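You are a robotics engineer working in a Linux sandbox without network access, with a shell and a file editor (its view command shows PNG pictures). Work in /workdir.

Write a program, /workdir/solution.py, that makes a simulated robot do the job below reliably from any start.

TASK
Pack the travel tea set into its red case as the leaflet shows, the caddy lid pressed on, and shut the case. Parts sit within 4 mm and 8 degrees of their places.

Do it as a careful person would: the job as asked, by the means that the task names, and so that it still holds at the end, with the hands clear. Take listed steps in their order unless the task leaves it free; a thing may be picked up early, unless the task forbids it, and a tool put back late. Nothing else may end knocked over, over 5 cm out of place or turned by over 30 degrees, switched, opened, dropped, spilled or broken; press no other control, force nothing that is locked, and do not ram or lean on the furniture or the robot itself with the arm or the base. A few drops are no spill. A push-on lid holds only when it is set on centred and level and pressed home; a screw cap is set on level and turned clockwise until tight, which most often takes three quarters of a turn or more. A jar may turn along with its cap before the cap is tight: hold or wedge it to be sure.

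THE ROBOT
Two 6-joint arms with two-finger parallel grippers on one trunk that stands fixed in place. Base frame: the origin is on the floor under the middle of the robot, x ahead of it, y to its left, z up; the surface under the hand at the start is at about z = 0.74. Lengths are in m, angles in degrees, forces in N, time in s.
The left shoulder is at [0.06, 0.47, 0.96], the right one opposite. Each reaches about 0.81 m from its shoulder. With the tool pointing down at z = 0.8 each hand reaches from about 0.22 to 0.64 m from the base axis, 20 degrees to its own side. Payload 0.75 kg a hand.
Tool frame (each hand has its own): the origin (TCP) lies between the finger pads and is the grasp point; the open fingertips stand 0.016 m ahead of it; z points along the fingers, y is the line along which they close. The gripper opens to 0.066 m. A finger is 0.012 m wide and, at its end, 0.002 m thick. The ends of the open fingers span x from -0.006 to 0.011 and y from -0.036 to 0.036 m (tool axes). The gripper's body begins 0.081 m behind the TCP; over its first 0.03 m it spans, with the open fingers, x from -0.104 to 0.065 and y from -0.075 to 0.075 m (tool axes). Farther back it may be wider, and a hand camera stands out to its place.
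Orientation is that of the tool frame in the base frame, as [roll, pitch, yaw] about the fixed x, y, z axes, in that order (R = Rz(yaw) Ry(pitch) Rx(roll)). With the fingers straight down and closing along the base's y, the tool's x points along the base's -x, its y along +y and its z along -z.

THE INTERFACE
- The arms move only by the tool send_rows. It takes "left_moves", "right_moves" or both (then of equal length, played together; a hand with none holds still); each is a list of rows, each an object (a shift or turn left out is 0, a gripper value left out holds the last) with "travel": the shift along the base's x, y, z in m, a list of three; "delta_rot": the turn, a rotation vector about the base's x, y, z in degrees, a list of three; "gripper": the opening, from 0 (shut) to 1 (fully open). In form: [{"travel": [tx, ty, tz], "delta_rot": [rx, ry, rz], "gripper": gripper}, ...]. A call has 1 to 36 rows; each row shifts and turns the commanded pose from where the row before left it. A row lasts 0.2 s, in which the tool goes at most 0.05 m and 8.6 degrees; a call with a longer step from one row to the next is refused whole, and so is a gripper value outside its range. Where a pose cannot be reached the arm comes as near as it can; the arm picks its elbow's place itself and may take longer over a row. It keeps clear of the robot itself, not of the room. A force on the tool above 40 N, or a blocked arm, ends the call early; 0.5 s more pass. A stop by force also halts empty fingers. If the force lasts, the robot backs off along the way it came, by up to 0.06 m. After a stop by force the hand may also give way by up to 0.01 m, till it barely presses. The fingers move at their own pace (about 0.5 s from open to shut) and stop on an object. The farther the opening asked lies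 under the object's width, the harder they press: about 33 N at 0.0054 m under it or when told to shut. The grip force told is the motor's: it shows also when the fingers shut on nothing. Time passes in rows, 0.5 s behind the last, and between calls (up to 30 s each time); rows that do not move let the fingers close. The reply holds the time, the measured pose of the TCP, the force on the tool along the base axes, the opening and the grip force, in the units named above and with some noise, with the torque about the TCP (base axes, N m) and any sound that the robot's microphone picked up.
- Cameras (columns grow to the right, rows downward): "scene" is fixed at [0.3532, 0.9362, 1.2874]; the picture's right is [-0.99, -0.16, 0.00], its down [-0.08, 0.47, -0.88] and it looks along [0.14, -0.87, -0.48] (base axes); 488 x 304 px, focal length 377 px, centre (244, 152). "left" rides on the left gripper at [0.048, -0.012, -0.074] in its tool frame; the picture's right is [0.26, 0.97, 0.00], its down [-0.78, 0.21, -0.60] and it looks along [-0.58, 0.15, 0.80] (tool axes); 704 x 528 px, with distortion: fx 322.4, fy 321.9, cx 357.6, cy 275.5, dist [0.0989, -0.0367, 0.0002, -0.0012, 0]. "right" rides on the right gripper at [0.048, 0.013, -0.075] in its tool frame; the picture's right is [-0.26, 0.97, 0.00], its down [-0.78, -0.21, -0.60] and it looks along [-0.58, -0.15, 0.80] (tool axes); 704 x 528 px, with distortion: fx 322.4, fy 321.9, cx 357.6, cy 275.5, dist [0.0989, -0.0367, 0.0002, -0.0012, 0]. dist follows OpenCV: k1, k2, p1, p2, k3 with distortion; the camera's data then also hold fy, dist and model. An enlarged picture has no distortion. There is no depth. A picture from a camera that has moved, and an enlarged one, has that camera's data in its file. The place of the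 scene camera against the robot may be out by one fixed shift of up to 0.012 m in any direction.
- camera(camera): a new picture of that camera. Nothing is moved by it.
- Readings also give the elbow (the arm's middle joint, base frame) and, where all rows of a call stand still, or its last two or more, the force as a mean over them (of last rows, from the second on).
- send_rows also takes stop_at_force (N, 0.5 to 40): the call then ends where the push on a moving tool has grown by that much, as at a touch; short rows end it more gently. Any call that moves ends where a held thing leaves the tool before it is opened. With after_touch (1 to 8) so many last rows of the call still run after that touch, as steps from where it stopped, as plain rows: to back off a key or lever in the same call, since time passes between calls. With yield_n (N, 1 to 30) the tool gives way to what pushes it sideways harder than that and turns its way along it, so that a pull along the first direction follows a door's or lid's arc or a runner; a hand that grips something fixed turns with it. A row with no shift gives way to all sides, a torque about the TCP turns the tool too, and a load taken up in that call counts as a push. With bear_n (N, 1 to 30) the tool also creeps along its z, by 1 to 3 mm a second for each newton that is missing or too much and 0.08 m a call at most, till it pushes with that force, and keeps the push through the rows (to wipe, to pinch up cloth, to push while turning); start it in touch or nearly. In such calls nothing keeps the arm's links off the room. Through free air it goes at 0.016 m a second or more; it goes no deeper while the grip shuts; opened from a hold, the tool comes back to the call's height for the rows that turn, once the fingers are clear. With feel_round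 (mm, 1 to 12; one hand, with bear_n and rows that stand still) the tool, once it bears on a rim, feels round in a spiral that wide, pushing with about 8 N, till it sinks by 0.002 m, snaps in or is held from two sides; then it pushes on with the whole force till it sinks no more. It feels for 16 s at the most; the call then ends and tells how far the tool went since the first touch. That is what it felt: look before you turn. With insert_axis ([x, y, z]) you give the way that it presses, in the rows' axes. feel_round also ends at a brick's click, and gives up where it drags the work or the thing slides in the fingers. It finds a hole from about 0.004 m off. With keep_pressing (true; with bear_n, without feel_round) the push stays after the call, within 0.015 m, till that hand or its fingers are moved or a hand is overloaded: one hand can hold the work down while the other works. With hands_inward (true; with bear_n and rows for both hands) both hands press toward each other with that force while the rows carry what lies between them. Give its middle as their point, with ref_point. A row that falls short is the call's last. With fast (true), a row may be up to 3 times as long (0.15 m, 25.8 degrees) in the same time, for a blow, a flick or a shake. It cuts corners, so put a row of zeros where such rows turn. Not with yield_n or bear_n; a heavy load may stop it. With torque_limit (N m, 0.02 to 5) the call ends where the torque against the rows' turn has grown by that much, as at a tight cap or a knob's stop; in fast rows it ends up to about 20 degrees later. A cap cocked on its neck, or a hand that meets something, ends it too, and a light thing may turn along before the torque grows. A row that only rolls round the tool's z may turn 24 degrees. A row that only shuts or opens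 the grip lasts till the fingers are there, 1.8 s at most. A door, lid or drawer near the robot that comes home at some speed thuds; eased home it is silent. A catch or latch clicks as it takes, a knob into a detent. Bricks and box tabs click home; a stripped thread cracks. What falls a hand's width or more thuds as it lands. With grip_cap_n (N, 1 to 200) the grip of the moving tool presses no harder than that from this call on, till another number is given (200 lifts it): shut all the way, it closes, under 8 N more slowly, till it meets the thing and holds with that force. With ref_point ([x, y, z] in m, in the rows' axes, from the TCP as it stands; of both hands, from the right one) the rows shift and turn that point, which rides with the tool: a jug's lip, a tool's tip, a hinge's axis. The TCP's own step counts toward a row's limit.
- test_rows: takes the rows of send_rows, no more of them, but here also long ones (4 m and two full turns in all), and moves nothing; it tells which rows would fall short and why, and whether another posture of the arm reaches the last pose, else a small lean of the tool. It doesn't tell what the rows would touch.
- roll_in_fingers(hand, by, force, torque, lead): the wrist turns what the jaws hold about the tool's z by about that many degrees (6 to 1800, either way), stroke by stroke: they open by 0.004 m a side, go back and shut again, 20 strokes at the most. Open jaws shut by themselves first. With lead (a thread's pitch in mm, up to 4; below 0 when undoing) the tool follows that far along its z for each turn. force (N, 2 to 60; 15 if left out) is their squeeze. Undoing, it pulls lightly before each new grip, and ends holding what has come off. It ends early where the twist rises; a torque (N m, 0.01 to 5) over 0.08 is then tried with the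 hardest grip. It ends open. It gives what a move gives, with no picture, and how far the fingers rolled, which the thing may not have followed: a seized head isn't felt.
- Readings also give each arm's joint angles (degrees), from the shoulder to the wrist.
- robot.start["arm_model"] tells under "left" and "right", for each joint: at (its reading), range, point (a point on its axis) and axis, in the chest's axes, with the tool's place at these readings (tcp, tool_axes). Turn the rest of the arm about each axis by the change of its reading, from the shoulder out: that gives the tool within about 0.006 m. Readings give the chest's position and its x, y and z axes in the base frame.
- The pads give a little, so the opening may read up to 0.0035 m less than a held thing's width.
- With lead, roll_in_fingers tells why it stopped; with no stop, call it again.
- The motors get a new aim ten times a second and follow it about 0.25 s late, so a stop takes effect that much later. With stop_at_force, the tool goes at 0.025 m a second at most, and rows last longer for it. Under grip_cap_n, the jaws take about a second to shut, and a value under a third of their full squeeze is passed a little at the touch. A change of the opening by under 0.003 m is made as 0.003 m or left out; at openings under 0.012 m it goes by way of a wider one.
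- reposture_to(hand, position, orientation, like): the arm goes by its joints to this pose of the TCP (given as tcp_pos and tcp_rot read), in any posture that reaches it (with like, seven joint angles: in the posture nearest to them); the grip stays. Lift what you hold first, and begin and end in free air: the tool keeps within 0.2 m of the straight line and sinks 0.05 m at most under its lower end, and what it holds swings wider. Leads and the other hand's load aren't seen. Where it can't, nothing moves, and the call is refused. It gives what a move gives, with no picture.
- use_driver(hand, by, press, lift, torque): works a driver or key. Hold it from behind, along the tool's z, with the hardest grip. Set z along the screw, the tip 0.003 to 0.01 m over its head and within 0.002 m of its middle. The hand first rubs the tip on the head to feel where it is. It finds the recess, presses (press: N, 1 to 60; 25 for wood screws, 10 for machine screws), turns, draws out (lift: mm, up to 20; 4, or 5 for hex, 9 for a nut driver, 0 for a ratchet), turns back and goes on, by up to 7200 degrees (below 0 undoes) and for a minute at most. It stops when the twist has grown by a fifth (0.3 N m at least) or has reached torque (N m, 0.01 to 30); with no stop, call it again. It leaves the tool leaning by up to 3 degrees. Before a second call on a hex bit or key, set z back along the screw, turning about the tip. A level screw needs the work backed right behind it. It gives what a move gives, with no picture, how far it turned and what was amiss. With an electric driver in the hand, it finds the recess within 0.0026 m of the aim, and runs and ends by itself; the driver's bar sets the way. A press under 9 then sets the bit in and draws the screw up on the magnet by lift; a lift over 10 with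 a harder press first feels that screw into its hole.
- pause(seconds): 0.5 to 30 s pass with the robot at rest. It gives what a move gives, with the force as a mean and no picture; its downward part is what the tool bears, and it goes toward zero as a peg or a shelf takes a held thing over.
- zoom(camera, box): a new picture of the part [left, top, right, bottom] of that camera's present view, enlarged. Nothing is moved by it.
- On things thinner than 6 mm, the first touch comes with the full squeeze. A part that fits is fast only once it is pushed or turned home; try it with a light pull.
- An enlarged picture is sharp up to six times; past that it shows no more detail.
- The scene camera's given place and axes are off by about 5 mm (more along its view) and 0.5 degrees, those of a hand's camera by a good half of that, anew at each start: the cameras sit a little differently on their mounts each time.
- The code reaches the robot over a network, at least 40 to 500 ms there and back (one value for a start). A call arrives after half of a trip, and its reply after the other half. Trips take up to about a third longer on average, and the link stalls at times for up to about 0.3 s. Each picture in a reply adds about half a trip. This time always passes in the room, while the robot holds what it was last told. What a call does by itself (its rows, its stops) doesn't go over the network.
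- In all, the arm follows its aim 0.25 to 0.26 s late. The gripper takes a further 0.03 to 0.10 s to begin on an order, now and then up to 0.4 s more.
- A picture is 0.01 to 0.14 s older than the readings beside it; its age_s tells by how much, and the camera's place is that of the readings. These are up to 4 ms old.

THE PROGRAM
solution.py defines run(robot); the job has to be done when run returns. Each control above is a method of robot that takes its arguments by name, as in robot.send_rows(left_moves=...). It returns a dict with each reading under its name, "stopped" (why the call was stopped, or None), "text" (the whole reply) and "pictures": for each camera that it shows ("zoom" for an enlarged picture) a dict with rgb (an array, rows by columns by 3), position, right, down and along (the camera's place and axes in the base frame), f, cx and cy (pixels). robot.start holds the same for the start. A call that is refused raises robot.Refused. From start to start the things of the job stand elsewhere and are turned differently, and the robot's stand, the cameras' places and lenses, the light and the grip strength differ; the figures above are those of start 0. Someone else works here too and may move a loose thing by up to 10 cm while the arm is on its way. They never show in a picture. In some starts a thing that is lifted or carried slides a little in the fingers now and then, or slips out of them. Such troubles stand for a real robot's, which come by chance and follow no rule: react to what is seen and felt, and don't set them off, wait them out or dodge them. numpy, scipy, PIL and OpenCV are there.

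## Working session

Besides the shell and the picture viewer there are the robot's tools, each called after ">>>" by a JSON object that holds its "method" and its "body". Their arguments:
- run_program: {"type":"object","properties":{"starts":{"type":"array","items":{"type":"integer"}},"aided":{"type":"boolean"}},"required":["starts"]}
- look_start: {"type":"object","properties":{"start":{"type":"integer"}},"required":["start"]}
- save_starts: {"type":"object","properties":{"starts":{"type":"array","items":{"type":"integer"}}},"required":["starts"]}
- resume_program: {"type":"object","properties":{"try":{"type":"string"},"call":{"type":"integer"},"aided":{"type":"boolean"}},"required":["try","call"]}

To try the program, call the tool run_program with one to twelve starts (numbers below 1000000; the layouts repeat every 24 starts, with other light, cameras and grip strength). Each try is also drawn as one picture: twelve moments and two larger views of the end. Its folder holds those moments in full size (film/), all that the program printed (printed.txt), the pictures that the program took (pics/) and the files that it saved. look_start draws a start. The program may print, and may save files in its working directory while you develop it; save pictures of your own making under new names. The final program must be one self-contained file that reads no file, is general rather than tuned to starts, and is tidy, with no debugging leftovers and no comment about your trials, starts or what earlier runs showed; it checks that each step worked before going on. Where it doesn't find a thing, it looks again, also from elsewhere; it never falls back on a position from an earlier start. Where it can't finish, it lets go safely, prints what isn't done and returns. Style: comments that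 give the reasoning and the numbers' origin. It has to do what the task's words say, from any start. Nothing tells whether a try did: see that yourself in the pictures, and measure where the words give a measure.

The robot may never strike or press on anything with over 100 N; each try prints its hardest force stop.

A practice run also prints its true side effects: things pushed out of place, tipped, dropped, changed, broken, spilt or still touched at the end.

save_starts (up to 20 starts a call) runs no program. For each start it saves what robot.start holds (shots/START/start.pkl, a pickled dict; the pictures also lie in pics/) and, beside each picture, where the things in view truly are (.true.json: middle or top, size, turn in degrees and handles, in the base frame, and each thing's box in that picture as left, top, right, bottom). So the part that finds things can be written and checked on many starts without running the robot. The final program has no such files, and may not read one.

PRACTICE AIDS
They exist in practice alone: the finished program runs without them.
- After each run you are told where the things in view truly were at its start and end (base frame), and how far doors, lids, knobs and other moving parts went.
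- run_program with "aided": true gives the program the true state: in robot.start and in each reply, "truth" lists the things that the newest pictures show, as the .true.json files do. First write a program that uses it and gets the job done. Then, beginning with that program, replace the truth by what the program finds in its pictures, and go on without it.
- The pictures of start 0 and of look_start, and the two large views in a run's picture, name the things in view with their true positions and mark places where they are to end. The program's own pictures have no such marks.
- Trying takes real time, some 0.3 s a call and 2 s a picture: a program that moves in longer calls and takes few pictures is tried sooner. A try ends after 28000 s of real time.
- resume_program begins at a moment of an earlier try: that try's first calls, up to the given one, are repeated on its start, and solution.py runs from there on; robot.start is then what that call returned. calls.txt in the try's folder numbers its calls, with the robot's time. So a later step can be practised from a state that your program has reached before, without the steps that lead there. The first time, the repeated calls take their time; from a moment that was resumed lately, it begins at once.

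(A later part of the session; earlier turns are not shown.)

```bash
cd /workdir && cat src/10_geometry.py src/30_arm.py
```

```text
"""Packs the travel tea set into its case in the leaflet's order and shuts the case.

The arms' readings are several degrees off, while the seats leave about 1 mm of
play. So each arm first calibrates itself on the case's foam, whose cut-outs make
a good target. Parts are found by their colour and their rims, and each is seen
again just before it is gripped, in the fingers above its seat, and once released.

Lengths are in m and angles in radians. A pose is a 4 x 4 matrix in the base frame.
"""
import contextlib
import copy
import functools

import cv2
import numpy as np
from scipy.optimize import least_squares
from scipy.spatial.transform import Rotation

MM = 0.001
DEG = np.pi / 180
TABLE = 0.74
UP = np.array([0.0, 0.0, 1.0])


class Trouble(Exception):
    """A step did not work; the caller looks again and decides how to go on."""


# ---------------------------------------------------------------- poses

def turn(axis, angle):
    """Rotation matrices about the axis 'x', 'y' or 'z', for one angle or many."""
    angle = np.asarray(angle, float)
    k = 'xyz'.index(axis)
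    i, j = (k + 1) % 3, (k + 2) % 3
    matrix = np.zeros(angle.shape + (3, 3))
    matrix[..., k, k] = 1
    matrix[..., i, i] = matrix[..., j, j] = np.cos(angle)
    matrix[..., j, i] = np.sin(angle)
    matrix[..., i, j] = -np.sin(angle)
    return matrix


def frame(place=(0, 0, 0), rotation=np.eye(3)):
    """Poses from places and rotation matrices."""
    place = np.asarray(place, float)
    pose = np.zeros(np.broadcast_shapes(place.shape[:-1], rotation.shape[:-2]) + (4, 4))
    pose[..., :3, :3], pose[..., :3, 3], pose[..., 3, 3] = rotation, place, 1
    return pose


def upright(place, yaw=0.0):
    return frame(place, turn('z', yaw))


def yaw_of(pose):
    return np.arctan2(pose[..., 1, 0], pose[..., 0, 0])


def tilt_of(pose):
    return np.arccos(np.clip(pose[2, 2], -1, 1))


def wrap(angle, period=2 * np.pi):
    return (angle + period / 2) % period - period / 2


def norm(vectors):
    return np.sqrt(np.sum(np.square(vectors), axis=-1))


def inverse(pose):
    back = np.swapaxes(pose[..., :3, :3], -1, -2)
    return frame(-(back @ pose[..., :3, 3:])[..., 0], back)


def carry(pose, points):
    """Points (n x 3) given in a pose's frame, in the frame that the pose is given in."""
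    return points @ np.swapaxes(pose[..., :3, :3], -1, -2) + pose[..., None, :3, 3]


def shifted(pose, by):
    return frame(by) @ pose


def small_move(six):
    """Poses from a shift and a rotation vector."""
    six = np.asarray(six, float)
    return frame(six[..., :3], Rotation.from_rotvec(six[..., 3:]).as_matrix())


def as_six(pose):
    return np.concatenate([pose[..., :3, 3], Rotation.from_matrix(pose[..., :3, :3]).as_rotvec()], -1)


def straight(start, end, step):
    """Poses from after start up to end, evenly spaced; a turn counts by a lever of 0.2 m."""
    six = as_six(inverse(start) @ end)
    count = int(max(norm(six[:3]), 0.2 * norm(six[3:])) / step) + 1
    return start @ small_move(np.outer(np.arange(1, count + 1) / count, six))


def grid(*axes):
    """Every combination of the given values, one to a row."""
    return np.stack(np.meshgrid(*axes, indexing='ij'), -1).reshape(-1, len(axes)).astype(float)


def span(half, step):
    """Values from -half to half, zero among them."""
    count = int(round(half / step))
    return np.arange(-count, count + 1) * step


# ---------------------------------------------------------------- solids

class Solid:
    """A box, or a cylinder about its z axis, given by its middle's pose and half sizes."""

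    def __init__(self, pose, half, is_round=False):
        self.pose, self.half, self.is_round = pose, np.asarray(half, float), is_round

    @classmethod
    def between(cls, pose, low, high, is_round=False):
        low, high = np.array(low, float), np.array(high, float)
        return cls(pose @ frame((low + high) / 2), (high - low) / 2, is_round)

    def local(self, points):
        return (points - self.pose[:3, 3]) @ self.pose[:3, :3]

    def distance(self, points):
        """Distance to the surface, below zero inside."""
        inner = np.abs(self.local(points))
        if self.is_round:
            over = [np.hypot(inner[..., 0], inner[..., 1]) - self.half[0], inner[..., 2] - self.half[2]]
        else:
            over = [inner[..., k] - self.half[k] for k in range(3)]
        return np.sqrt(sum(np.maximum(o, 0) ** 2 for o in over)) + np.minimum(np.maximum.reduce(over), 0)

    def corners(self):
        if not self.is_round:
            return carry(self.pose, grid((-1, 1), (-1, 1), (-1, 1)) * self.half)
        angle, side = grid(np.arange(16) * np.pi / 8, (-1, 1)).T
        return carry(self.pose, np.c_[np.cos(angle), np.sin(angle), side] * self.half)

    def hides(self, eye, points):
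        """Whether the solid's box stands between the eye and each point."""
        start = self.local(eye)
        way = self.local(points) - start + 1e-9
        first, second = (-self.half - start) / way, (self.half - start) / way
        enter, leave = np.minimum(first, second).max(-1), np.maximum(first, second).min(-1)
        return (enter < leave) & (enter < 1) & (leave > 0)


# An outline is an array of edge samples: n x (point, direction along the edge, facing) x 3.
# An edge is only looked for from the side that it faces.

def circle(radius, z, at=(0, 0), overhang=None, count=48):
    """A level circle: a rim seen from above, or a line round a wall that overhangs it by that slope.

    Seen edge on, a rim's far half would fall on its near half, so it only counts from 8 degrees up.
    """
    angle = np.arange(count) * 2 * np.pi / count
    out = np.c_[np.cos(angle), np.sin(angle), 0 * angle]
    facing = UP + 0.14 * out if overhang is None else out - (overhang + 0.05) * UP
    return np.stack([radius * out + [*at, z], np.cross(UP, out), facing], 1)


def moved(outline, pose):
    return outline @ pose[:3, :3].T + np.outer((1, 0, 0), pose[:3, 3])


def line(start, end, step=4 * MM, facing=UP):
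    start, end = np.array(start, float), np.array(end, float)
    count = max(int(norm(end - start) / step), 3)
    points = start + (np.arange(count)[:, None] + 0.5) / count * (end - start)
    along = (end - start) / norm(end - start)
    return np.stack([points, np.tile(along, (count, 1)), np.tile(facing, (count, 1))], 1)


def rectangle(at, half, z, step, trim):
    """A level rectangle, run anticlockwise like a circle, without its corners."""
    signs = np.array([(-1, -1), (1, -1), (1, 1), (-1, 1), (-1, -1)])
    corners = np.c_[np.array(at) + signs * half, np.full(5, z)]
    sides = []
    for start, end in zip(corners, corners[1:]):
        cut = trim * (end - start) / norm(end - start)
        sides.append(line(start + cut, end - cut, step))
    return np.concatenate(sides)


# ---------------------------------------------------------------- the arms
# Link lengths follow from arm_model. The six angles here are: the waist's heading, the upper
# arm's pitch below level, the elbow's bend, the forearm's roll, the wrist's bend and its roll.

UPPER_ARM, FOREARM, WRIST_TO_TCP = 0.3058, 0.3000, 0.1997
FOOT_TO_SHOULDER = 0.127
TOOL_IN_WRIST = np.array([[0.0, 0, 1], [0, 1, 0], [-1, 0, 0]])
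DOWN = np.diag([-1.0, 1, -1])
TIP = 16 * MM                               # the fingertips stand this far ahead of the TCP
PAD = np.array([3.9 * MM, 0, TIP])          # the middle between their edges, which are what grips
FULL_OPEN = 66 * MM
STIFFNESS = np.array([45, 260, 220, 80, 37, 10])    # N m per radian: the forces read, over the command's lead
MOST_TRIM = np.array([1.5, 1.7, 3, 1.5, 2, 1.5]) * DEG     # a greater lead would press with over 20 N on what is in the way

# The joints' ranges in those angles, less some room for corrections. The elbow and the wrist
# also stay off straight, where a small move of the tool needs a large one of the joints.
JOINT_LOW = np.array([-150, -150, 18, -120, 16, -168]) * DEG
JOINT_HIGH = np.array([150, -9.7, 150, 120, 122, 168]) * DEG

# What calibration finds for an arm, with the spread expected of it: the joints' zeros,
# the shift and tilt of the arm's foot, the shift and turn of the camera on its mount.
ERROR_SPREAD = np.r_[np.array([1.5, 0.7, 0.7, 3, 2, 3]) * DEG,
                     1.5 * MM, 1.5 * MM, 0.5 * MM, 0.4 * DEG, 0.4 * DEG, 0.01 * DEG,
                     [3.5 * MM] * 3, [0.3 * DEG] * 3]


def lags(joints):
    """How far the command leads the joints: to carry the arm, and for friction whichever way they move.

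    At the shoulder both grow with the wrist's distance. The figures are means over many moves.
    """
    reach = UPPER_ARM * np.cos(joints[1]) + FOREARM * np.cos(joints[1] + joints[2])
    return np.array([0, -2.4 * reach, -0.7, 0, 0.25, 0]) * DEG, np.array([0.1, 1.7 * reach, 0.35, 0.15, 0.1, 0]) * DEG


def tool_rotation(heading, tilt=0.0, lean=0.0):
    """Fingers down, swung toward the heading by tilt (about their closing line), then sideways by lean."""
    return turn('z', heading) @ turn('x', lean) @ turn('y', -np.asarray(tilt)) @ DOWN


def finger_corners(opening, side, levels):
    """Corners of one finger's cross-sections, at the given distances behind its tip."""
    levels = np.asarray(levels) * MM
    steps = np.array([0, 56, 66, 74, 90]) * MM

    def taper(*values):
        return np.interp(levels, steps, values) * MM

    xs = taper(-1.2, -21.3, -24, -24, -20), taper(8.9, 27.3, 31, 28, 20)
    ys = taper(0, 5.3, 5.3, 5.3, 5.3), taper(2.5, 24, 26, 26, 26)
    return np.concatenate([np.c_[x, side * (opening / 2 + y), TIP - levels] for x in xs for y in ys])


def hand_balls(opening):
    """The hand as balls (x, y, z, radius) in the tool's frame, measured in side views."""
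    balls = []
    for side in (-1, 1):
        corners = finger_corners(opening, side, (0, 9, 19, 30, 43, 56, 70)).reshape(4, -1, 3)
        points = np.concatenate([*corners, (corners[1] + corners[3]) / 2])
        balls.append(np.c_[points, np.zeros(len(points))])
    rail = grid((-16, 12), span(63, 21), (-87,), (18,))
    housing = grid((-90, -66, -42), (-7, 7), (-118,), (22,))
    others = np.array([(55, 13, -84, 14), (55, -13, -84, 14), (36, 0, -88, 16),
                       (-6, 0, -125, 34), (0, 0, -157, 34), (0, 0, -195, 30)])
    return np.concatenate(balls + [rail * MM, housing * MM, others * MM])


class Arm:
    """One arm: its calibrated geometry, and moves that allow for the joints' friction."""

    def __init__(self, robot, side):
        self.robot, self.side = robot, side
        self.outward = 1 if side == 'left' else -1
        start = robot.start
        self.shoulder = np.add(start['arm_model'][side]['point'][1], start['chest position'])
        self.errors = np.zeros(len(ERROR_SPREAD))
        self.read(start)
        self.mount = inverse(self.tool) @ camera_pose(start['pictures'][side])
        self.lens = Lens(start['pictures'][side])
        self.white = np.zeros(3)            # the logarithms of the foam's colour in this camera
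        self.trim = np.zeros(6)             # what the command's lead was last seen to lack
        self.aim = self.resting(self.joints)    # the commanded pose, as joint angles
        self.held = None                    # the part in the fingers,
        self.hold = None                    # its pose in the tool's frame,
        self.width = 0.0                    # and its width where it is held
        self.heard = ''                     # the sounds during its moves

    # -- geometry; errors = 0 gives the poses that the robot reads and is commanded in

    def root(self, errors):
        foot = frame(self.shoulder - FOOT_TO_SHOULDER * UP)
        return foot @ small_move(errors[6:12]) @ frame(FOOT_TO_SHOULDER * UP)

    def links(self, joints, errors):
        """Poses of the forearm, at the elbow, and of the tool."""
        q = np.moveaxis(joints + errors[:6], -1, 0)
        upper = turn('z', q[0]) @ turn('y', q[1])
        forearm = self.root(errors) @ frame(UPPER_ARM * upper[..., 0], upper @ turn('y', q[2]))
        wrist = turn('x', q[3]) @ turn('y', q[4]) @ turn('x', q[5]) @ TOOL_IN_WRIST
        return forearm, forearm @ frame([FOREARM, 0, 0] + WRIST_TO_TCP * wrist[..., 2], wrist)

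    def joints_for(self, tool, errors=None):
        """Joint angles, elbow up, for tool poses. Out of reach, the elbow comes out straight."""
        errors = self.errors if errors is None else errors
        tool = inverse(self.root(errors)) @ tool
        x, y, z = np.moveaxis(tool[..., :3, 3] - WRIST_TO_TCP * tool[..., :3, 2], -1, 0)
        far = np.clip(np.sqrt(x * x + y * y + z * z), 0.05, UPPER_ARM + FOREARM - 1e-6)
        waist = np.arctan2(y, x)
        pitch = -np.arctan2(z, np.hypot(x, y)) - np.arccos(
            (UPPER_ARM ** 2 + far ** 2 - FOREARM ** 2) / (2 * UPPER_ARM * far))
        elbow = np.arccos((far ** 2 - UPPER_ARM ** 2 - FOREARM ** 2) / (2 * UPPER_ARM * FOREARM))
        w = turn('y', -pitch - elbow) @ turn('z', -waist) @ tool[..., :3, :3] @ TOOL_IN_WRIST.T
        return np.stack([waist, pitch, elbow, np.arctan2(w[..., 1, 0], -w[..., 2, 0]),
                         np.arccos(np.clip(w[..., 0, 0], -1, 1)),
                         np.arctan2(w[..., 0, 1], w[..., 0, 2])], -1) - errors[:6]

    def leeway(self, tools):
        """How far the tightest joint stays from its limit; below zero a pose is out of reach."""
        joints = self.joints_for(tools)
        return np.minimum(joints - JOINT_LOW, JOINT_HIGH - joints).min(-1)

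    def eye_at(self, joints, errors):
        """The camera's pose: x to the picture's right, y down, z along the view."""
        mount = frame(errors[12:15]) @ self.mount @ small_move(np.r_[0, 0, 0, errors[15:18]])
        return self.links(joints, errors)[1] @ mount

    @property
    def tool(self):
        return self.links(self.joints, self.errors)[1]

    @property
    def eye(self):
        return self.eye_at(self.joints, self.errors)

    def clearance(self, tools, solids, opening, load=None):
        """For each tool pose, the least gap from hand, forearm and load (points) to the solids."""
        balls = hand_balls(opening)
        if load is not None:
            balls = np.r_[balls, np.c_[load, np.zeros(len(load))]]
        along = grid(np.linspace(0, FOREARM, 11), (0,), (0,))
        forearm = self.links(self.joints_for(tools), self.errors)[0]
        points = np.concatenate([carry(tools, balls[:, :3]), carry(forearm, along)], 1)
        radii = np.r_[balls[:, 3], np.full(len(along), 28 * MM)]
        gaps = np.full(points.shape[:2], 0.05)      # more room than this is of no interest
        sizes = np.broadcast_to(radii, gaps.shape)
        for solid in solids:
            corners = solid.corners()
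            near = np.all((points > corners.min(0) - 0.085) & (points < corners.max(0) + 0.085), -1)
            gaps[near] = np.minimum(gaps[near], solid.distance(points[near]) - sizes[near])
        # Only fingers and load may come down to the table.
        body = radii > 0
        return np.minimum(gaps.min(1), (points[:, body, 2] - radii[body]).min(1) - TABLE)

    # -- motion

    def read(self, reply):
        rotation = Rotation.from_euler('xyz', reply[self.side + '_tcp_rot'], degrees=True).as_matrix()
        self.joints = self.joints_for(frame(reply[self.side + '_tcp_pos'], rotation), 0 * self.errors)
        self.opening = reply[self.side + '_opening']
        self.squeeze = reply[self.side + '_finger_force']
        self.force = np.array(reply[self.side + '_force'])  #DEV

    def resting(self, joints):
        """The command under which the joints stay at these angles."""
        return joints + lags(joints)[0] + self.trim

    def send(self, aims, opening=None, pace=1.0, **options):
        """Commands the joint angles in turn."""
        poses = self.links(np.array([self.aim, *aims]), 0 * self.errors)[1]
        rows = []
        for before, after in zip(poses, poses[1:]):
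            travel = after[:3, 3] - before[:3, 3]
            swing = Rotation.from_matrix(after[:3, :3] @ before[:3, :3].T).as_rotvec(degrees=True)
            count = int(max(norm(travel) / 0.049, norm(swing) / 8.5) / pace) + 1   # a row's limits
            rows += [{'travel': (travel / count).tolist(), 'delta_rot': (swing / count).tolist()}
                     for _ in range(count)]
        if opening is not None:
            rows[0]['gripper'] = float(np.clip(opening / FULL_OPEN, 0, 1))
        for first in range(0, len(rows), 36):
            try:
                reply = self.robot.send_rows(**{self.side + '_moves': rows[first:first + 36]}, **options)
            except self.robot.Refused as refusal:
                raise Trouble(f'the {self.side} arm refused a move: {refusal}') from None
            self.read(reply)
            self.heard += ''.join(line for line in reply['text'].splitlines() if line.startswith('heard'))
            if reply['stopped'] or 'out of reach' in reply['text']:
                # A stop makes the measured pose the command, and the arm has sagged some way since.
                self.trim = np.zeros(6)
                self.aim = self.joints + (0.5 if reply['stopped'] else 1) * lags(self.joints)[0]
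                raise Trouble(f'the {self.side} arm: {reply["stopped"] or "fell short"}')
        self.aim = np.array(aims[-1])

    def drive(self, path, opening=None, pace=1.0, free=True, **options):
        """Takes the joints through a list of angles; free says that the move ends out of touch.

        Each joint is commanded ahead by its friction's lag. That lead is taken back at the end,
        or the joint would creep on for seconds.
        """
        last, way, aims = self.joints, np.zeros(6), []
        for joints in path:
            moves = np.abs(joints - last) > 0.02 * DEG
            way, last = np.where(moves, np.sign(joints - last), way), np.where(moves, joints, last)
            aims.append(self.resting(joints) + way * lags(joints)[1])
        self.send(aims + [aims[-1], aims[-1], self.resting(path[-1])], opening, pace, **options)
        if free:
            self.trim = np.clip(self.trim + np.clip(path[-1] - self.joints, -DEG, DEG), -MOST_TRIM, MOST_TRIM)

    def reckon(self):
        """Rows are relative, so the commanded pose is only reckoned. A trim that lasts shows the error in that."""
        self.aim, self.trim = self.aim - 0.3 * self.trim, 0.7 * self.trim

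    def follow(self, tools, opening=None, pace=1.0, free=True, **options):
        self.drive(self.joints_for(np.reshape(tools, (-1, 4, 4))), opening, pace, free, **options)

    def glide(self, tool, step=8 * MM, free=True, **options):
        """Moves in a straight line, by one step in 0.2 s."""
        self.follow(straight(self.tool, tool, step), free=free, **options)

    def place_of(self, point):
        return carry(self.tool, np.array([point]))[0]

    def settle(self, tool, tolerance):
        """Glides to a pose, and on till the fingertips are there."""
        for _ in range(4):
            self.glide(tool)
            if norm(self.place_of(PAD) - carry(tool, PAD[None])[0]) < tolerance:
                break
        if _ > 1: note('settle', _, (self.place_of(PAD) - carry(tool, PAD[None])[0]) / MM)  #DEV

    def nudge(self, by):
        """Shifts the command itself."""
        exact = 0 * self.errors
        self.send([self.joints_for(shifted(self.links(self.aim, exact)[1], by), exact)])

    def creep(self, point, goal, step, slack, way=-UP):
        """Takes a point of the tool's frame down to the goal, or along another way, steering it after each step.

        Going one way only, the joints follow to within 1 mm. It ends early once the command has
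        gone on by slack without the tool. Returns how far there is still to go.
        """
        behind = 0.0
        for _ in range(40):
            off = goal - self.place_of(point)
            left = off @ way
            TRACE.append(off)  #DEV
            if left < 0.4 * MM or behind > slack:
                break
            onward = min(step, 0.5 * MM + 0.7 * left)
            self.nudge(onward * way + np.clip(0.6 * (off - left * way), -MM, MM))
            gone = left - (goal - self.place_of(point)) @ way
            behind = behind + onward - gone if gone < 0.5 * onward else 0.0
        trace()  #DEV
        return left

    def touch_down(self, point, goal):
        """Lowers a point of the tool's frame until it bears on something at about the goal."""
        self.creep(point, goal + 2 * MM * UP, 4 * MM, 16 * MM)
        self.creep(point, goal - 3 * MM * UP, 1.5 * MM, 2 * MM)

    def bear_down(self, joints, force):
        """Commands so far past these joint angles that the fingertips push straight down with that force."""
        tools = self.links(joints + np.r_[np.zeros((1, 6)), 1e-4 * np.eye(6)], self.errors)[1]
        heights = carry(tools, PAD[None])[:, 0, 2]
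        self.send([self.resting(joints) + force * (heights[0] - heights[1:]) / 1e-4 / STIFFNESS])

    def relax(self):
        """Takes back whatever the arm presses with."""
        self.send([self.resting(self.joints)])

    def set_fingers(self, opening, **options):
        self.send([self.aim, self.aim], opening, **options)
```

```bash
cd /workdir && cat src/40_vision.py
```

```text
# ---------------------------------------------------------------- pictures

class Lens:
    def __init__(self, picture):
        self.focal = np.array([picture['f'], picture.get('fy', picture['f'])])
        self.centre = np.array([picture['cx'], picture['cy']]) - 0.5     # from pixel edges to indices
        self.distortion = np.array(picture.get('dist', np.zeros(5)), float)
        self.shape = picture['rgb'].shape[:2]

    def pixels(self, points):
        """Where points in the camera's frame appear."""
        depth = np.maximum(points[..., 2], 2 * MM)
        x, y = points[..., 0] / depth, points[..., 1] / depth
        k1, k2, p1, p2, k3 = self.distortion
        r2 = np.minimum(x * x + y * y, 2.2)     # the formula only holds up to the picture's corners
        gain = 1 + r2 * (k1 + r2 * (k2 + r2 * k3))
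        near_x, near_y = np.clip(x, -1.5, 1.5), np.clip(y, -1.5, 1.5)
        return np.stack([x * gain + 2 * p1 * near_x * near_y + p2 * (r2 + 2 * near_x ** 2),
                         y * gain + 2 * p2 * near_x * near_y + p1 * (r2 + 2 * near_y ** 2)],
                        -1) * self.focal + self.centre

    def free_of(self, bodies):
        """A mask of the pixels that none of these convex bodies (their corners) covers."""
        mask = np.ones(self.shape, np.uint8)
        for corners in bodies:
            ahead, behind = corners[corners[:, 2] >= 5 * MM], corners[corners[:, 2] < 5 * MM]
            if len(ahead) == 0:
                continue
            # What lies behind the camera is cut off.
            share = (ahead[:, None, 2:] - 5 * MM) / (ahead[:, None, 2:] - behind[:, 2:])
            cuts = (ahead[:, None] + share * (behind - ahead[:, None])).reshape(-1, 3)
            hull = cv2.convexHull(np.round(self.pixels(np.r_[ahead, cuts])).astype(np.int32))
            cv2.fillConvexPoly(mask, hull, 0)
        return cv2.erode(mask, np.ones((7, 7), np.uint8), borderValue=0)


def camera_pose(picture):
    axes = np.c_[picture['right'], picture['down'], picture['along']]
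    return frame(picture['position'], Rotation.from_matrix(axes).as_matrix())


def sample(image, pixels):
    """The image's values at the pixels; zero outside it."""
    flat = pixels.reshape(-1, 2).astype(np.float32)
    padded = np.resize(flat, (-(-len(flat) // 1000), 1000, 2))      # remap takes a map of limited sides
    values = cv2.remap(image, padded, None, cv2.INTER_LINEAR)
    return values.reshape(-1, *image.shape[2:])[:len(flat)].reshape(pixels.shape[:-1] + image.shape[2:])


def strength(change, signed):
    """How strong an edge is; signed, only one that gets brighter counts."""
    return change[..., 1] if signed else norm(change) / np.sqrt(3)


def finger_bodies(arm):
    """The two fingers' corners in the frame of the hand's camera."""
    to_eye = inverse(arm.eye) @ arm.tool
    return [carry(to_eye, finger_corners(arm.opening, side, levels))
            for side in (-1, 1) for levels in ((-0.5, 56), (56, 66, 74))]


class View:
    """A new picture from a hand's camera, with the calibrated pose that it was taken from."""

    def __init__(self, arm):
        picture = arm.robot.camera(camera=arm.side)['pictures'][arm.side]
        # The arm creeps on after a move, so its pose is taken from the picture's own data.
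        arm.joints = arm.joints_for(camera_pose(picture) @ inverse(arm.mount), 0 * arm.errors)
        self.arm, self.lens, self.joints = arm, arm.lens, arm.joints
        self.eye, self.tool = arm.eye, arm.tool
        self.fingers = finger_bodies(arm)
        self.free = self.lens.free_of(self.fingers)
        if arm.held:
            arm.held.pose = self.tool @ arm.hold
        # Edges are judged by ratios, which are the same in light and in shade. The 12 grey
        # levels keep the grain of dark places down.
        self.image = cv2.GaussianBlur(np.asarray(picture['rgb'], np.float32), (0, 0), 0.9) + 12

    def pixels(self, points):
        return self.lens.pixels((points - self.eye[:3, 3]) @ self.eye[:3, :3])

    def mask(self, solids):
        """From now on, leaves out what these solids and the fingers cover."""
        to_eye = inverse(self.eye)
        self.free = self.lens.free_of(self.fingers + [carry(to_eye, solid.corners()) for solid in solids])
        return self

    def colours(self, points):
        """The logarithms of the colours at those of the points that can be seen."""
        pixels = self.pixels(points)
        return np.log(sample(self.image, pixels)[sample(self.free, pixels) > 0])

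    def trace(self, outline, pose):
        """An outline's pixels, the unit normals there, and which of its samples can be seen."""
        back = np.swapaxes(pose[..., :3, :3], -1, -2)
        points = carry(pose, outline[:, 0])
        pixels = self.pixels(points)
        along = self.pixels(points + 1e-4 * outline[:, 1] @ back) - pixels
        normals = along[..., ::-1] * [-1, 1] / (norm(along)[..., None] + 1e-12)
        faces = np.sum((self.eye[:3, 3] - points) * (outline[:, 2] @ back), -1) > 0
        return pixels, normals, faces & (sample(self.free, pixels) > 0)

    def change(self, pixels, normals, width):
        """By what share each colour changes across each pixel.

        The pixels come in rows, each of which is held against its mean brightness.
        """
        after, before = (sample(self.image, pixels + side * width * normals) for side in (1, -1))
        return 2 * (after - before) / (np.mean(after + before, -2, keepdims=True) + 1)

    def edges_near(self, outline, pose, reach, signed):
        """Looks across the outline, up to reach pixels, for the strongest edge at each sample."""
        pixels, normals, seen = self.trace(outline, pose)
        offsets = span(reach + 0.5, 0.5)
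        # Five probes side by side, over 3 mm of the edge, even out the grain.
        abreast = self.pixels(carry(pose, outline[:, 0] + span(1.4, 0.7)[:, None, None] * MM * outline[:, 1]))
        probes = abreast[:, :, None] + offsets[:, None] * normals[:, None]
        steps = strength(self.change(probes, normals[:, None], 1.0).mean(0), signed) * sample(self.free, probes[2])
        best = np.argmax(steps * (1 - 0.4 * (offsets / offsets[-1]) ** 2), 1)
        inner = np.clip(best, 1, len(offsets) - 2)
        before, peak, after = (steps[np.arange(len(best)), inner + k] for k in (-1, 0, 1))
        offset = offsets[inner] + 0.25 * np.clip((before - after) / (before - 2 * peak + after - 1e-9), -2, 2)
        found = seen & (best == inner) & (peak > 0.035)     # above the grain
        return pixels + offset[:, None] * normals, normals, found, seen


class Fit:
    """An outline laid on the edges in some views: its pose, and how many samples bear it out.

    spread tells how far the pose may be from the guess, along and about the guess's own axes.
    """

    def __init__(self, views, outline, guess, spread, reaches=(4, 3, 2), signed=False):
        six, spread = np.zeros(6), np.array(spread, float)
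        for reach in reaches:
            edges = [view.edges_near(outline, guess @ small_move(six), reach, signed) for view in views]
            for _ in range(3):              # Gauss-Newton steps in which stray edges count for little
                poses = guess @ small_move(six + np.r_[np.zeros((1, 6)), 1e-5 * np.eye(6)])
                gaps = np.concatenate([
                    np.sum((view.pixels(carry(poses, outline[found, 0])) - at[found]) * normals[found], -1)
                    for view, (at, normals, found, _) in zip(views, edges)], 1)
                slopes = (gaps[1:] - gaps[0]) / 1e-5
                weighted = slopes / (1 + (gaps[0] / (0.25 * reach)) ** 2)
                # Doubt is the pose's covariance if each sample were a pixel off.
                self.doubt = np.linalg.inv(weighted @ slopes.T + np.diag(spread ** -2))
                six -= self.doubt @ (weighted @ gaps[0] + six / spread ** 2)
        self.pose = guess @ small_move(six)
        self.seen = sum(int(edge[3].sum()) for edge in edges)
        # An edge bears the outline out if it lies within a pixel of it, or 0.4 mm from close by.
        nearest = min(norm(view.eye[:3, 3] - self.pose[:3, 3]) for view in views)
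        self.hits = int(np.sum(np.abs(gaps[0]) < max(0.9, 0.4 * MM * views[0].lens.focal[0] / nearest)))
        self.share = self.hits / max(self.seen, 1)


def ranked(views, outline, poses, width):
    """Many poses, first those in which the outline lies on the most edges, give or take width pixels."""
    total, count = np.zeros(len(poses)), np.zeros(len(poses))
    for view in views:
        for first in range(0, len(poses), 1500):
            some = slice(first, first + 1500)
            pixels, normals, seen = view.trace(outline, poses[some])
            steps = strength(view.change(pixels[..., None, :], normals[..., None, :], width), False)[..., 0]
            total[some] += np.sum(seen * steps / (steps + 0.15), 1)
            count[some] += seen.sum(1)
    return poses[np.argsort(-total / (count + 0.3 * len(outline)))]


def locate(views, outline, poses, width, spread):
    """The best fit from any of the likeliest poses; a single start may take a rim's one side for the other."""
    fits, guesses = [], ranked(views, outline[::2], poses, width)[:200]
    while len(guesses) and len(fits) < 3 + 9 // len(views) and not (fits and fits[-1].share > 0.8):
        fits.append(Fit(views, outline, guesses[0], spread, (width + 1.5, 2.5, 2)))
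        points = carry(guesses, outline[::8, 0])
        guesses = guesses[norm(points - points[0]).max(1) > 1.6 * MM]       # closer ones would end the same
    return max(fits, key=lambda fit: fit.hits)


class Chart:
    """A level patch of the room, onto which pictures are drawn as seen from straight above."""

    def __init__(self, low, high, cell):
        self.cell = cell
        xs, ys = (np.arange(low[k], high[k], cell) for k in (0, 1))
        self.places = grid(xs, ys).reshape(len(xs), len(ys), 2)

    def draw(self, view, z):
        """The logarithms of the view's colours at height z, and where they could be seen."""
        pixels = view.pixels(np.dstack([self.places, np.full(self.places.shape[:2], z)])).astype(np.float32)
        return (np.log(cv2.remap(view.image, pixels, None, cv2.INTER_LINEAR, borderMode=cv2.BORDER_REPLICATE)),
                cv2.remap(view.free, pixels, None, cv2.INTER_NEAREST).astype(np.float32))

    def edges(self, views, z):
        """The views' edges at height z, added up: cosine and sine of twice their bearing, and the weight.

        Only edges that truly lie at that height fall on the same cells in all views.
        """
        total = np.zeros((3, *self.places.shape[:2]), np.float32)
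        for view in views:
            colours, seen = self.draw(view, z)
            dy, dx = (cv2.Sobel(colours, -1, *order, scale=1 / 8) for order in ((1, 0), (0, 1)))
            xx, yy, xy = (cv2.transform(product, np.ones((1, 3)) / 3) for product in (dx * dx, dy * dy, dx * dy))
            height = view.eye[2, 3] - z
            far = np.hypot(norm(self.places - view.eye[:2, 3]), height)
            weight = seen * np.minimum(1, 0.25 * height / far ** 2) ** 2    # less where pixels are coarse
            total += weight * np.array([xx - yy, 2 * xy, xx + yy + 0.002]) / (xx + yy + 0.002)
        return total

    def kernel(self, outline, values=1):
        """A level outline as a kernel for correlate, which then gives a mean over its samples."""
        half = int(np.abs(outline[:, 0, :2]).max() / self.cell) + 2
        kernel = np.zeros((2 * half + 1, 2 * half + 1))
        np.add.at(kernel, tuple((np.round(outline[:, 0, :2] / self.cell).astype(int) + half).T), values)
        return kernel / len(outline)

    def match(self, edges, outline):
        """For a level outline laid on each cell: how well the edges follow it, from -1 to 1."""
        bearing = 2 * np.arctan2(outline[:, 1, 0], -outline[:, 1, 1])
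        cos, sin, weight = (correlate(layer, self.kernel(outline, values))
                            for layer, values in zip(edges, (np.cos(bearing), np.sin(bearing), 1)))
        return (cos + sin) / (weight + 0.25)

    def peaks(self, score, count):
        """The cells of the highest peaks."""
        tops = np.where(score == cv2.dilate(score, np.ones((15, 15))), score, -1)
        return list(zip(*np.unravel_index(np.argsort(-tops, None)[:count], score.shape)))


def correlate(layer, kernel):
    return cv2.filter2D(layer.astype(np.float32), -1, kernel.astype(np.float32), borderType=cv2.BORDER_CONSTANT)


# ---------------------------------------------------------------- finding the case

ANY_POSE = [0.03] * 3 + [8 * DEG] * 3       # a spread that covers an uncalibrated camera


def foam_pattern(places):
    """1 on the bright foam, -1 in its cut-outs and on the red rim, 0 beyond the case."""
    foam = np.all(np.abs(places) < FOAM_HALF, -1)
    for hole in HOLES.values():
        foam &= norm(places - hole[:2]) > hole[2]
    for slot in SLOTS.values():
        foam &= np.any(np.abs(places - slot[:2]) > slot[2:4], -1)
    return (2.0 * foam - 1) * np.all(np.abs(places) < CASE_HALF, -1)


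def search_case(view):
    """Looks for the foam all over a view. Returns the likeliest fits, the best first."""
    chart = Chart((0.1, -0.6), (1.0, 0.6), 4 * MM)
    colours, seen = chart.draw(view, FOAM_TOP)
    around = cv2.GaussianBlur(colours[..., 1] * seen, (0, 0), 7) / (cv2.GaussianBlur(seen, (0, 0), 7) + 1e-3)
    contrast = np.tanh((colours[..., 1] - around) / 0.15) * seen
    side = span(0.196, chart.cell)
    offsets = grid(side, side).reshape(len(side), len(side), 2)
    guesses = []
    for yaw in np.arange(0, 360, 5) * DEG:
        score = correlate(contrast, foam_pattern(offsets @ turn('z', yaw)[:2, :2]))
        guesses.append((score.max(), yaw, *chart.places.reshape(-1, 2)[score.argmax()]))
    fits = [Fit([view], FOAM_OUTLINE, upright((x, y, FOAM_TOP), yaw), ANY_POSE,
                (widest, widest, 10, 8, 5, 3, 3), signed=True)
            for _, yaw, x, y in sorted(guesses, reverse=True)[:5] for widest in (10, 20)]
    return sorted(fits, key=lambda fit: -fit.hits)
```

```bash
cd /workdir && cat src/70_planning.py
```

```text
# ---------------------------------------------------------------- choosing grips

HOVER = 22 * MM                             # how far above a thing the hand stops to look


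@functools.cache
def grips_for(part):
    """Tool poses, in the part's frame, in which it can be held, and how awkward each is."""
    tilts = np.arange(-45, 56, 5) * DEG
    if part.is_bar:
        # Past 25 degrees of lean, the far finger would pass over the tongs.
        leans = span(40 if part.kind == 'scoop' else 25, 5) * DEG
        ways = grid(np.arange(0, part.period - DEG, np.pi), tilts, leans, span(0.4, 0.4) * part.radius)
    elif part.spout is not None:
        ways = grid(np.r_[span(60, 7.5) - 90, span(60, 7.5) + 90] * DEG, tilts, (0,), (0,))
    elif isinstance(part, Toppled):
        ways = grid((0, np.pi), tilts, (0,), (part.grip_x,))
    else:
        ways = grid((0,), tilts, (0,), (0,))
    heading, tilt, lean, along = ways.T
    # Fingers that lean take the scoop by its near wall, which leans the same way.
    aside = -11.5 * MM * np.sign(lean) * (np.abs(lean) > 7 * DEG) * (part.kind == 'scoop')
    # On a bar's flat side the lower end of a tilted fingertip counts, not its middle.
    places = np.c_[along, aside, part.grip_z + part.is_bar * 4 * MM * np.abs(np.sin(tilt))]
    grips = frame(places, tool_rotation(heading, tilt, lean)) @ frame(-PAD)
    # With a little tilt the camera sees both the foot of the part and what is under it.
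    # A thin knob, though, would swing into line with the fingers.
    best_tilt = 10 * DEG if part.is_bar or part.width > 0.02 else 0
    # The picture ends 43 mm from the fingers; only with both ends in it can a bar be placed lengthwise.
    unseen = part.is_bar * np.maximum(part.radius + np.cos(heading) * along - 43 * MM, 0)
    awkward = ((1 + part.is_tight) * ((tilt - best_tilt) / (30 * DEG)) ** 2
               + np.abs(lean) / (10 * DEG) + np.abs(along) / 0.08 + np.minimum(unseen / 0.02, 1.3))
    if part.spout is not None:              # the fingers have to pass it on their way down
        fingers = np.concatenate([finger_corners(part.width, side, np.arange(0, 50, 4)) for side in (-1, 1)])
        passing = carry(grips, fingers)[:, None] + grid((0,), (0,), np.arange(0, 0.03, 0.005))[:, None]
        clear = part.solids(np.eye(4))[-1].distance(passing).min((1, 2)) > 4 * MM
        grips, awkward = grips[clear], awkward[clear]
    return grips, awkward


def width_in(part, grip):
    """How wide the part is where that grip takes it: off its middle, that is its 3 mm wall."""
    return 3 * MM if abs(carry(grip, PAD[None])[0, 1]) > 6 * MM else part.width


def settled(part, grips):
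    """The grips as they are once the part is lifted: it rolls until it lies flat against the fingers."""
    lean = np.arcsin(grips[:, 2, 1])
    roll = np.clip(lean, -7 * DEG, 7 * DEG) * (part.kind == 'scoop') - lean     # the slant of the scoop's wall
    rotations = Rotation.from_rotvec(np.cross(grips[:, :3, 1], UP) * (roll / np.cos(lean))[:, None]).as_matrix()
    return frame(carry(grips, PAD[None])[:, 0], rotations @ grips[:, :3, :3]) @ frame(-PAD)


def opening_for(width):
    return min(width + 13 * MM, FULL_OPEN)


def clear_of(part, tools):
    """From a grip, the tool pose with the fingertips just above the part."""
    return shifted(tools, (part.height - part.grip_z + 9 * MM) * UP)


def backed_off(part, tools):
    """From a grip, the tool pose from which to look at the part: back along the camera's line of sight."""
    return clear_of(part, tools) @ frame(HOVER * np.array([0.44, 0, -0.9]))


class Planner(Scene):
    """Chooses which hand takes a part and how, and where to set it down for another grip."""

    def cramp(self, arm, stations, solids, opening, spare=1.0, fine=False):
        """How cramped the arm is over some stations (stations x choices x pose); infinite if it can't be there.

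        A plan is made with something to spare, as the move itself will come out a little different.
        For fine work it counts more that the arm isn't stretched, for then it moves in jerks.
        """
        leeway = arm.leeway(stations).min(0)
        cramp = np.full(len(leeway), np.inf)
        near = leeway > (4 * spare - 3) * DEG
        if near.any():
            room = np.min([arm.clearance(tools[near], solids, opening) for tools in stations], 0)
            twist = np.abs(arm.joints_for(stations[0][near])[:, 5])
            stretch = np.maximum(1 - leeway[near] / (15 * DEG), 0)
            cramp[near] = np.where(room < spare * 3 * MM, np.inf, 3 * np.maximum(1 - room / (12 * MM), 0) ** 2
                                   + (6 if fine else 2) * stretch ** 2 + 0.15 * twist)
        return cramp

    def strain(self, arm, part, pose, grips, spare=1.0):
        """For each grip, how cramped it is with the part at that pose.

        The part may be turned in any way that leaves it looking the same; the best turns are returned too.
        """
        turns = upright((0, 0, 0), np.arange(0, 359 * DEG, part.period or 10 * DEG))
        tools = (pose @ turns @ grips[:, None]).reshape(-1, 4, 4)
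        stations = np.array([tools, shifted(tools, (part.depth + HOVER) * UP), backed_off(part, tools)])
        supports = self.supports(part, pose)
        strain = self.cramp(arm, stations, self.solids([part] + supports), opening_for(part.width),
                            spare, fine=bool(supports))
        if supports:                        # they only leave room for fingers that don't lean
            strain[np.abs(tools[:, 2, 1]) > np.sin(10 * DEG)] = np.inf
        strain = strain.reshape(len(grips), -1)
        return strain.min(1), turns[strain.argmin(1)]

    def at_seat(self, part, pose):
        return part is part.standing and norm((pose - part.seat(self.case))[:2, 3]) < 0.02

    def supports(self, part, pose):
        """What a part at that pose stands in or on, other than the table."""
        if part.below is not None and self.at_seat(part, pose):
            return [part.below] + self.supports(part.below, pose)
        return ['tray'] * int(pose[2, 3] > TABLE + 9 * MM)

    def grips_at(self, part, pose, usable=slice(None)):
        """For each arm and each of the part's grips, what it costs at that pose."""
        grips, awkward = grips_for(part)
        costs = np.full((2, len(grips)), np.inf)
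        costs[:, usable] = [self.strain(arm, part, pose, grips[usable])[0] for arm in self.arms]
        return costs + awkward

    def seating(self, part):
        """The same at the part's seat. Past 45 degrees of tilt the camera sees that edge on."""
        grips, awkward = grips_for(part)
        if isinstance(part, Toppled):       # it is only to be stood up, which takes a grip that the standing part has too
            tilt = np.arctan2(*-(inverse(part.rest) @ grips)[:, 2, :3:2].T)
            return np.tile(np.where(np.abs(tilt - 5 * DEG) < 51 * DEG, awkward + tilt ** 2, np.inf), (2, 1))
        grazing = grips[:, 2, 0] < -np.sin(47 * DEG)
        return (self.grips_at(part, part.seat(self.case), np.abs(grips[:, 2, 1]) < 0.01)
                + np.where(grazing, np.inf if part.play < MM else 0.5, 0))

    def retaking(self, arm, part, pose, costs):
        """About the least that it costs to take a part from a pose, if its grips have these costs besides."""
        order = np.argsort(costs)[:np.isfinite(costs).sum()]
        for some in (order[:25], order[::3]) if part.period else (order[:3], order):
            least = np.min(costs[some] + self.strain(arm, part, pose, grips_for(part)[0][some])[0])
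            if np.isfinite(least):
                break
        return least

    def stopover(self, part, arm, grips, costs, onward):
        """The best free place on the table for a part that is brought in one of these grips.

        onward tells what each arm and grip cost for the step after.
        Returns the whole cost, the grip's number and the part's pose there.
        """
        takers = np.flatnonzero(np.isfinite(onward).any(1))
        best = (np.inf, 0, None)
        if len(takers) == 0:
            return best
        places = grid(np.arange(0.22, 0.72, 0.01), span(0.62, 0.01), [TABLE + 0.01] * (4 if part.period else 1))
        poses = upright(places - 0.01 * UP, self.random.uniform(-np.pi, np.pi, len(places)))
        # The part lies within its half width of these points.
        core = carry(poses, grid(np.unique(span(1, 0.5) * (part.radius - part.half_width)),
                                 (0, -0.015)[:1 + (part.spout is not None)], (0.01, 0.05)))
        room = np.min([solid.distance(core) for solid in self.solids(without=[part])]
                      + [5 * MM - self.table.distance(core)], (0, 2)) - part.half_width
        ranges = np.array([norm((places - who.shoulder)[:, :2]) for who in self.arms])
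        # Beyond 0.56 m from a shoulder the hand has to tilt more and more.
        stretch = np.maximum(ranges - 0.56, 0) / 0.1
        hassle = 2 * np.maximum(1 - room / 0.04, 0) + norm(places - part.pose[:3, 3]) + norm(
            places - part.seat(self.case)[:3, 3])
        promise = hassle + stretch[self.arms.index(arm)] ** 2 + stretch[takers].min(0) ** 2
        promise += self.random.uniform(0, 1.5, len(places)) + np.where(room > 12 * MM, 0, np.inf)
        for tried, k in enumerate(np.argsort(promise)[:min(np.isfinite(promise).sum(), 500)]):
            if tried > (150 if part.period else 40) and np.isfinite(best[0]):
                break
            pose = poses[k]
            there = costs + self.strain(arm, part, pose, grips)[0] + hassle[k]
            if there.min() + onward.min() < best[0]:
                away = min(self.retaking(self.arms[t], part, pose, onward[t]) for t in takers)
                best = min(best, (there.min() + away, there.argmin(), pose), key=lambda plan: plan[0])
        return best

    def plan(self, part, keep_off=None):
        """The arm and the grip with which to take a part, and a stopover's pose if it needs one.

        With keep_off, the part is only to be set aside, out of the way of these solids.
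        """
        grips, awkward = grips_for(part)
        taking = self.grips_at(part, part.pose)
        onward = np.array([awkward, awkward]) if keep_off else self.seating(part)
        direct = taking + onward - awkward + (np.inf if keep_off else 0)
        plans = [(costs.min(), arm, costs.argmin(), None) for arm, costs in zip(self.arms, direct)]
        for arm, costs in zip(self.arms, taking):
            if costs.min() + 2 < direct.min():          # a second grip counts as 2
                some = np.argsort(costs)[:min(np.isfinite(costs).sum(), 40 if part.period else 12)]
                with self.supposing(more=keep_off or ()):
                    cost, k, pose = self.stopover(part, arm, settled(part, grips[some]), costs[some], onward)
                plans.append((cost + 2, arm, some[k], pose))
        cost, arm, k, stopover = min(plans, key=lambda plan: plan[0])
        if not np.isfinite(cost):
            raise Trouble(f'neither hand can move the {part.name} from where it is')
        self.noted = dict(cost=cost, direct=direct.min(), grip=Rotation.from_matrix(grips[k][:3, :3] @ DOWN).as_euler('ZYX', degrees=True) * [1, -1, 1], via=None if stopover is None else stopover[:2, 3])  #DEV
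        return arm, self.strain(arm, part, part.pose, grips[k:k + 1])[1][0] @ grips[k], stopover

    def alone(self, part):
        """For planning: the scene with no other part on the table."""
        return self.supposing(gone=[other for other in self.loose_parts() if other is not part])

    def plan_clearing(self, part, keep_off=None):
        """For a part that others hinder: the one to set aside first, and the plan for that."""
        with self.alone(part):
            arm, grip, stopover = self.plan(part, keep_off)
        spots = [carry(part.pose @ grip, -0.04 * UP[None])[0]] + ([] if stopover is None else [stopover[:3, 3]])
        needed = [Solid(frame(spot), (0.12, 0.12, 0.12), True) for spot in spots]
        tight = spots[-1 if np.isfinite(self.grips_at(part, part.pose).min()) else 0]
        for other in sorted(self.loose_parts(), key=lambda other: norm(other.pose[:2, 3] - tight[:2]))[:4]:
            if other is not part:
                with contextlib.suppress(Trouble):
                    return other, *self.plan(other, needed + (keep_off or []))
        raise Trouble(f'no room can be made for moving the {part.name}')

    def plan_push(self, places, without):
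        """The arm and the tool pose with which shut fingers bear on one of the places, and their point that does."""
        number, heading, tilt = grid(range(len(places)), np.arange(0, 360, 15) * DEG, np.arange(0, 50, 5) * DEG).T
        tips = PAD + np.outer(tilt > 0, (5 * MM, 0, 0))         # tilted, the fingertips touch with their lower end
        tools = frame(places[number.astype(int)], tool_rotation(heading, tilt)) @ frame(-tips)
        stations = np.array([tools, shifted(tools, HOVER * UP)])
        costs = np.array([self.cramp(arm, stations, self.solids(without), 0) + (tilt / (20 * DEG)) ** 2
                          + (arm is not self.busy) for arm in self.arms])
        who, k = np.unravel_index(costs.argmin(), costs.shape)
        if not np.isfinite(costs[who, k]):
            raise Trouble('neither hand can press there')
        return self.arms[who], tools[k], tips[k]

    # -- the case's lid

    def handle_grips(self, angle, ways):
        """Tool poses round the handle's bar. A way is the dip about the bar, the tilt along it, and the roll."""
        dip, tilt, roll = ways.T
        rotations = turn('x', -dip - np.pi / 2) @ turn('y', tilt) @ turn('z', roll)
        return lid_pose(self.case, angle) @ frame(HANDLE, rotations) @ frame((-PAD[0], 0, -4 * MM))

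    def plan_lid(self, count=18):
        """The cost of shutting the lid by its handle, the arm, and the lid's angles with the hand's way at each.

        The round bar turns freely in the fingers, so the hand may take another slant at each angle.
        """
        ways = grid(span(80, 5), span(40, 10), (0, 180)) * DEG
        angles = np.linspace(self.lid_angle, 0, count)
        change = np.sum(((ways[:, None] - ways) * [1, 2, 100]) ** 2, -1) / max(angles[0] - angles[1], DEG) ** 2
        plans = []
        for arm in self.arms:
            total, before = np.zeros(len(ways)), []
            for angle in angles:
                tools = self.handle_grips(angle, ways)
                stations = [tools] + [tools @ frame((0, 0, -0.03))] * int(angle in angles[[0, -1]])
                with self.supposing(lid_angle=angle, gone=self.parts):
                    cramp = self.cramp(arm, np.array(stations), self.solids(['handle', 'lost']), 16 * MM)
                before.append(np.argmin(total + 0.2 * change, 1))
                total = np.min(total + 0.2 * change, 1) + cramp
            chosen = [total.argmin()]
            for earlier in before[:0:-1]:
                chosen.insert(0, earlier[chosen[0]])
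            plans.append((total.min() / count, arm, np.c_[angles, ways[chosen]]))
        return min(plans, key=lambda plan: plan[0])

    # -- where the case has to stand

    def can_take(self, part):
        """Whether a hand gets at a part with some ease, once the others are out of the way."""
        with self.alone(part):
            return self.grips_at(part, part.pose).min() < 9

    def can_pack(self, part):
        """Whether the hands can bring a part to its seat, once those before it are in theirs."""
        earlier = [other for other in self.loose_parts() if self.parts.index(other) < self.parts.index(part)]
        with self.alone(part), contextlib.suppress(Trouble):
            for other in earlier:
                other.pose = other.seat(self.case)
            return self.seating(part).min() < 4 and bool(self.plan(part))
        return False

    def is_workable(self):
        """Whether the hands can pack each loose part and shut the lid; those by the lid are the likeliest to fail."""
        parts = sorted(self.loose_parts(), key=lambda part: norm((part.pose - lid_pose(self.case, 0))[:3, 3]))
        return all(map(self.can_take, parts)) and self.plan_lid(6)[0] < 3 and all(map(self.can_pack, parts))

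    def handovers(self, case):
        """Roughly how many parts would have to change hands; an arm works up to 0.68 m from its shoulder."""
        return sum(min(max(norm((pose[:3, 3] - arm.shoulder)[:2]) for pose in (part.pose, part.seat(case)))
                       for arm in self.arms) > 0.68 for part in self.loose_parts())

    def slide_to(self, goal, swing):
        """Poses of the case as it is slid to the goal: straight there, then turned by swing on the spot."""
        middle = frame((0, 46 * MM, 0))     # of what the tray and the open lid cover together
        start, end = self.case @ middle, goal @ middle
        there = frame(end[:3, 3], start[:3, :3])
        turns = upright((0, 0, 0), np.linspace(0, swing, int(abs(swing) / (4 * DEG)) + 2)[1:])
        return np.r_[straight(start, there, 12 * MM), there @ turns] @ inverse(middle)

    def obstacles(self, path, movable):
        """Those of the movable parts that the case would come near on that path, or None if it meets anything else."""
        def gaps(points):
            local = carry(inverse(np.r_[[self.case], path]), points)
            return np.min([solid.distance(local).min(1) for solid in case_solids(np.eye(4), self.lid_angle)], 0)

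        corners = carry(path, np.concatenate([solid.corners() for solid in case_solids(np.eye(4), self.lid_angle)]))
        if (min(solid.distance(corners).min() for solid in self.body + self.fixtures + walls_round(self.table)) < 0.015
                or self.table.distance(path[:, :3, 3]).max() > -0.09):
            return None
        near = [(part, gaps(part.corners(part.pose))) for part in self.loose_parts()]
        # A part that is close already does no harm if the case draws away from it.
        if any(gap.min() < min(10 * MM, gap[0] - MM) for part, gap in near if part not in movable):
            return None
        return [part for part, gap in near if part in movable
                and (gap.min() < min(25 * MM, gap[0] - 2 * MM) or gap[3:].min(initial=1) < 12 * MM)]

    def plan_case(self):
        """The easiest slide after which the case faces the robot and all can be reached.

        Returns its goal and swing, and the parts that have to be set aside first.
        """
        options, movable = [], [part for part in self.loose_parts() if self.can_take(part)]
        for x, y, yaw in grid(np.arange(0.36, 0.49, 0.02), span(0.24, 0.02), np.array([-100, -90, -80]) * DEG):
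            goal, short = upright((x, y, self.case[2, 3]), yaw), wrap(yaw - yaw_of(self.case))
            if self.table.distance(case_solids(goal)[0].corners()).max() > -0.01:
                continue
            for swing in [short] + [short - np.sign(short) * 2 * np.pi] * int(abs(short) > 2):
                path = self.slide_to(goal, swing)
                parts = self.obstacles(path, movable)
                if parts is not None:       # setting a part aside is as much work as 20 steps of the slide
                    options.append((len(path) + 20 * (len(parts) + self.handovers(goal)), goal, swing, parts))
        for _, goal, swing, parts in sorted(options, key=lambda option: option[0]):
            with self.supposing(case=goal, gone=parts):
                if self.is_workable():
                    note('case to', goal[:2, 3], yaw_of(goal) / DEG, swing / DEG, *[part.name for part in parts])  #DEV
                    return goal, swing, parts
        raise Trouble('there is no place for the case at which all can be reached')

    def plan_stroke(self, path):
        """The arm and the grip that take the case furthest along a path, its width, and how many steps that is."""
        # The foam can be pinched between two holes, or with the wall: x, y, heading, width.
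        pinches = np.array([(x, -100.8, 0, 24.5) for x in (-108, -36, 36, 108)]
                           + [(x, -64.5, 90, 24) for x in (-145, -72, 0, 72, 145)]
                           + [(-142, 57.7, 90, 32), (-51.6, 57.7, 90, 36), (40, 57.7, 90, 37), (134, 57.7, 90, 48)])
        number, flip, tilt, lean = grid(range(len(pinches)), (0, 180), span(45, 15), span(15, 15)).T
        x, y, heading, width = pinches[number.astype(int)].T
        grips = frame(np.c_[x, y, 0 * x - 9] * MM,
                      tool_rotation((heading + flip) * DEG, tilt * DEG, lean * DEG)) @ frame(-PAD)
        plans = []
        for arm in self.arms:
            cramps = []
            for case in [self.case, *path]:
                with self.supposing(case=case):
                    stations = np.array([case @ grips, shifted(case @ grips, 0.04 * UP)])
                    cramps.append(self.cramp(arm, stations, self.solids(['tray']), 0.045))
            worst = np.maximum.accumulate(cramps)
            steps = np.sum(worst < 2.5, 0) - 1
            # Far from the middle, the pinch has more twist to bear.
            costs = (worst[steps, np.arange(len(grips))] + (tilt / 30) ** 2 + np.abs(lean) / 3
                     + np.hypot(x, y - 30) / 50 - steps)
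            k = costs.argmin()
            plans.append((costs[k], arm, grips[k], width[k] * MM, steps[k]))
        _, arm, grip, width, steps = min(plans, key=lambda plan: plan[0])
        if steps < 1:
            raise Trouble('neither hand can slide the case')
        note('stroke', arm.side, carry(grip, PAD[None])[0] / MM, tilt_of(grip @ frame((0, 0, 0), DOWN)) / DEG, steps, 'of', len(path))  #DEV
        return arm, grip, width, steps
```

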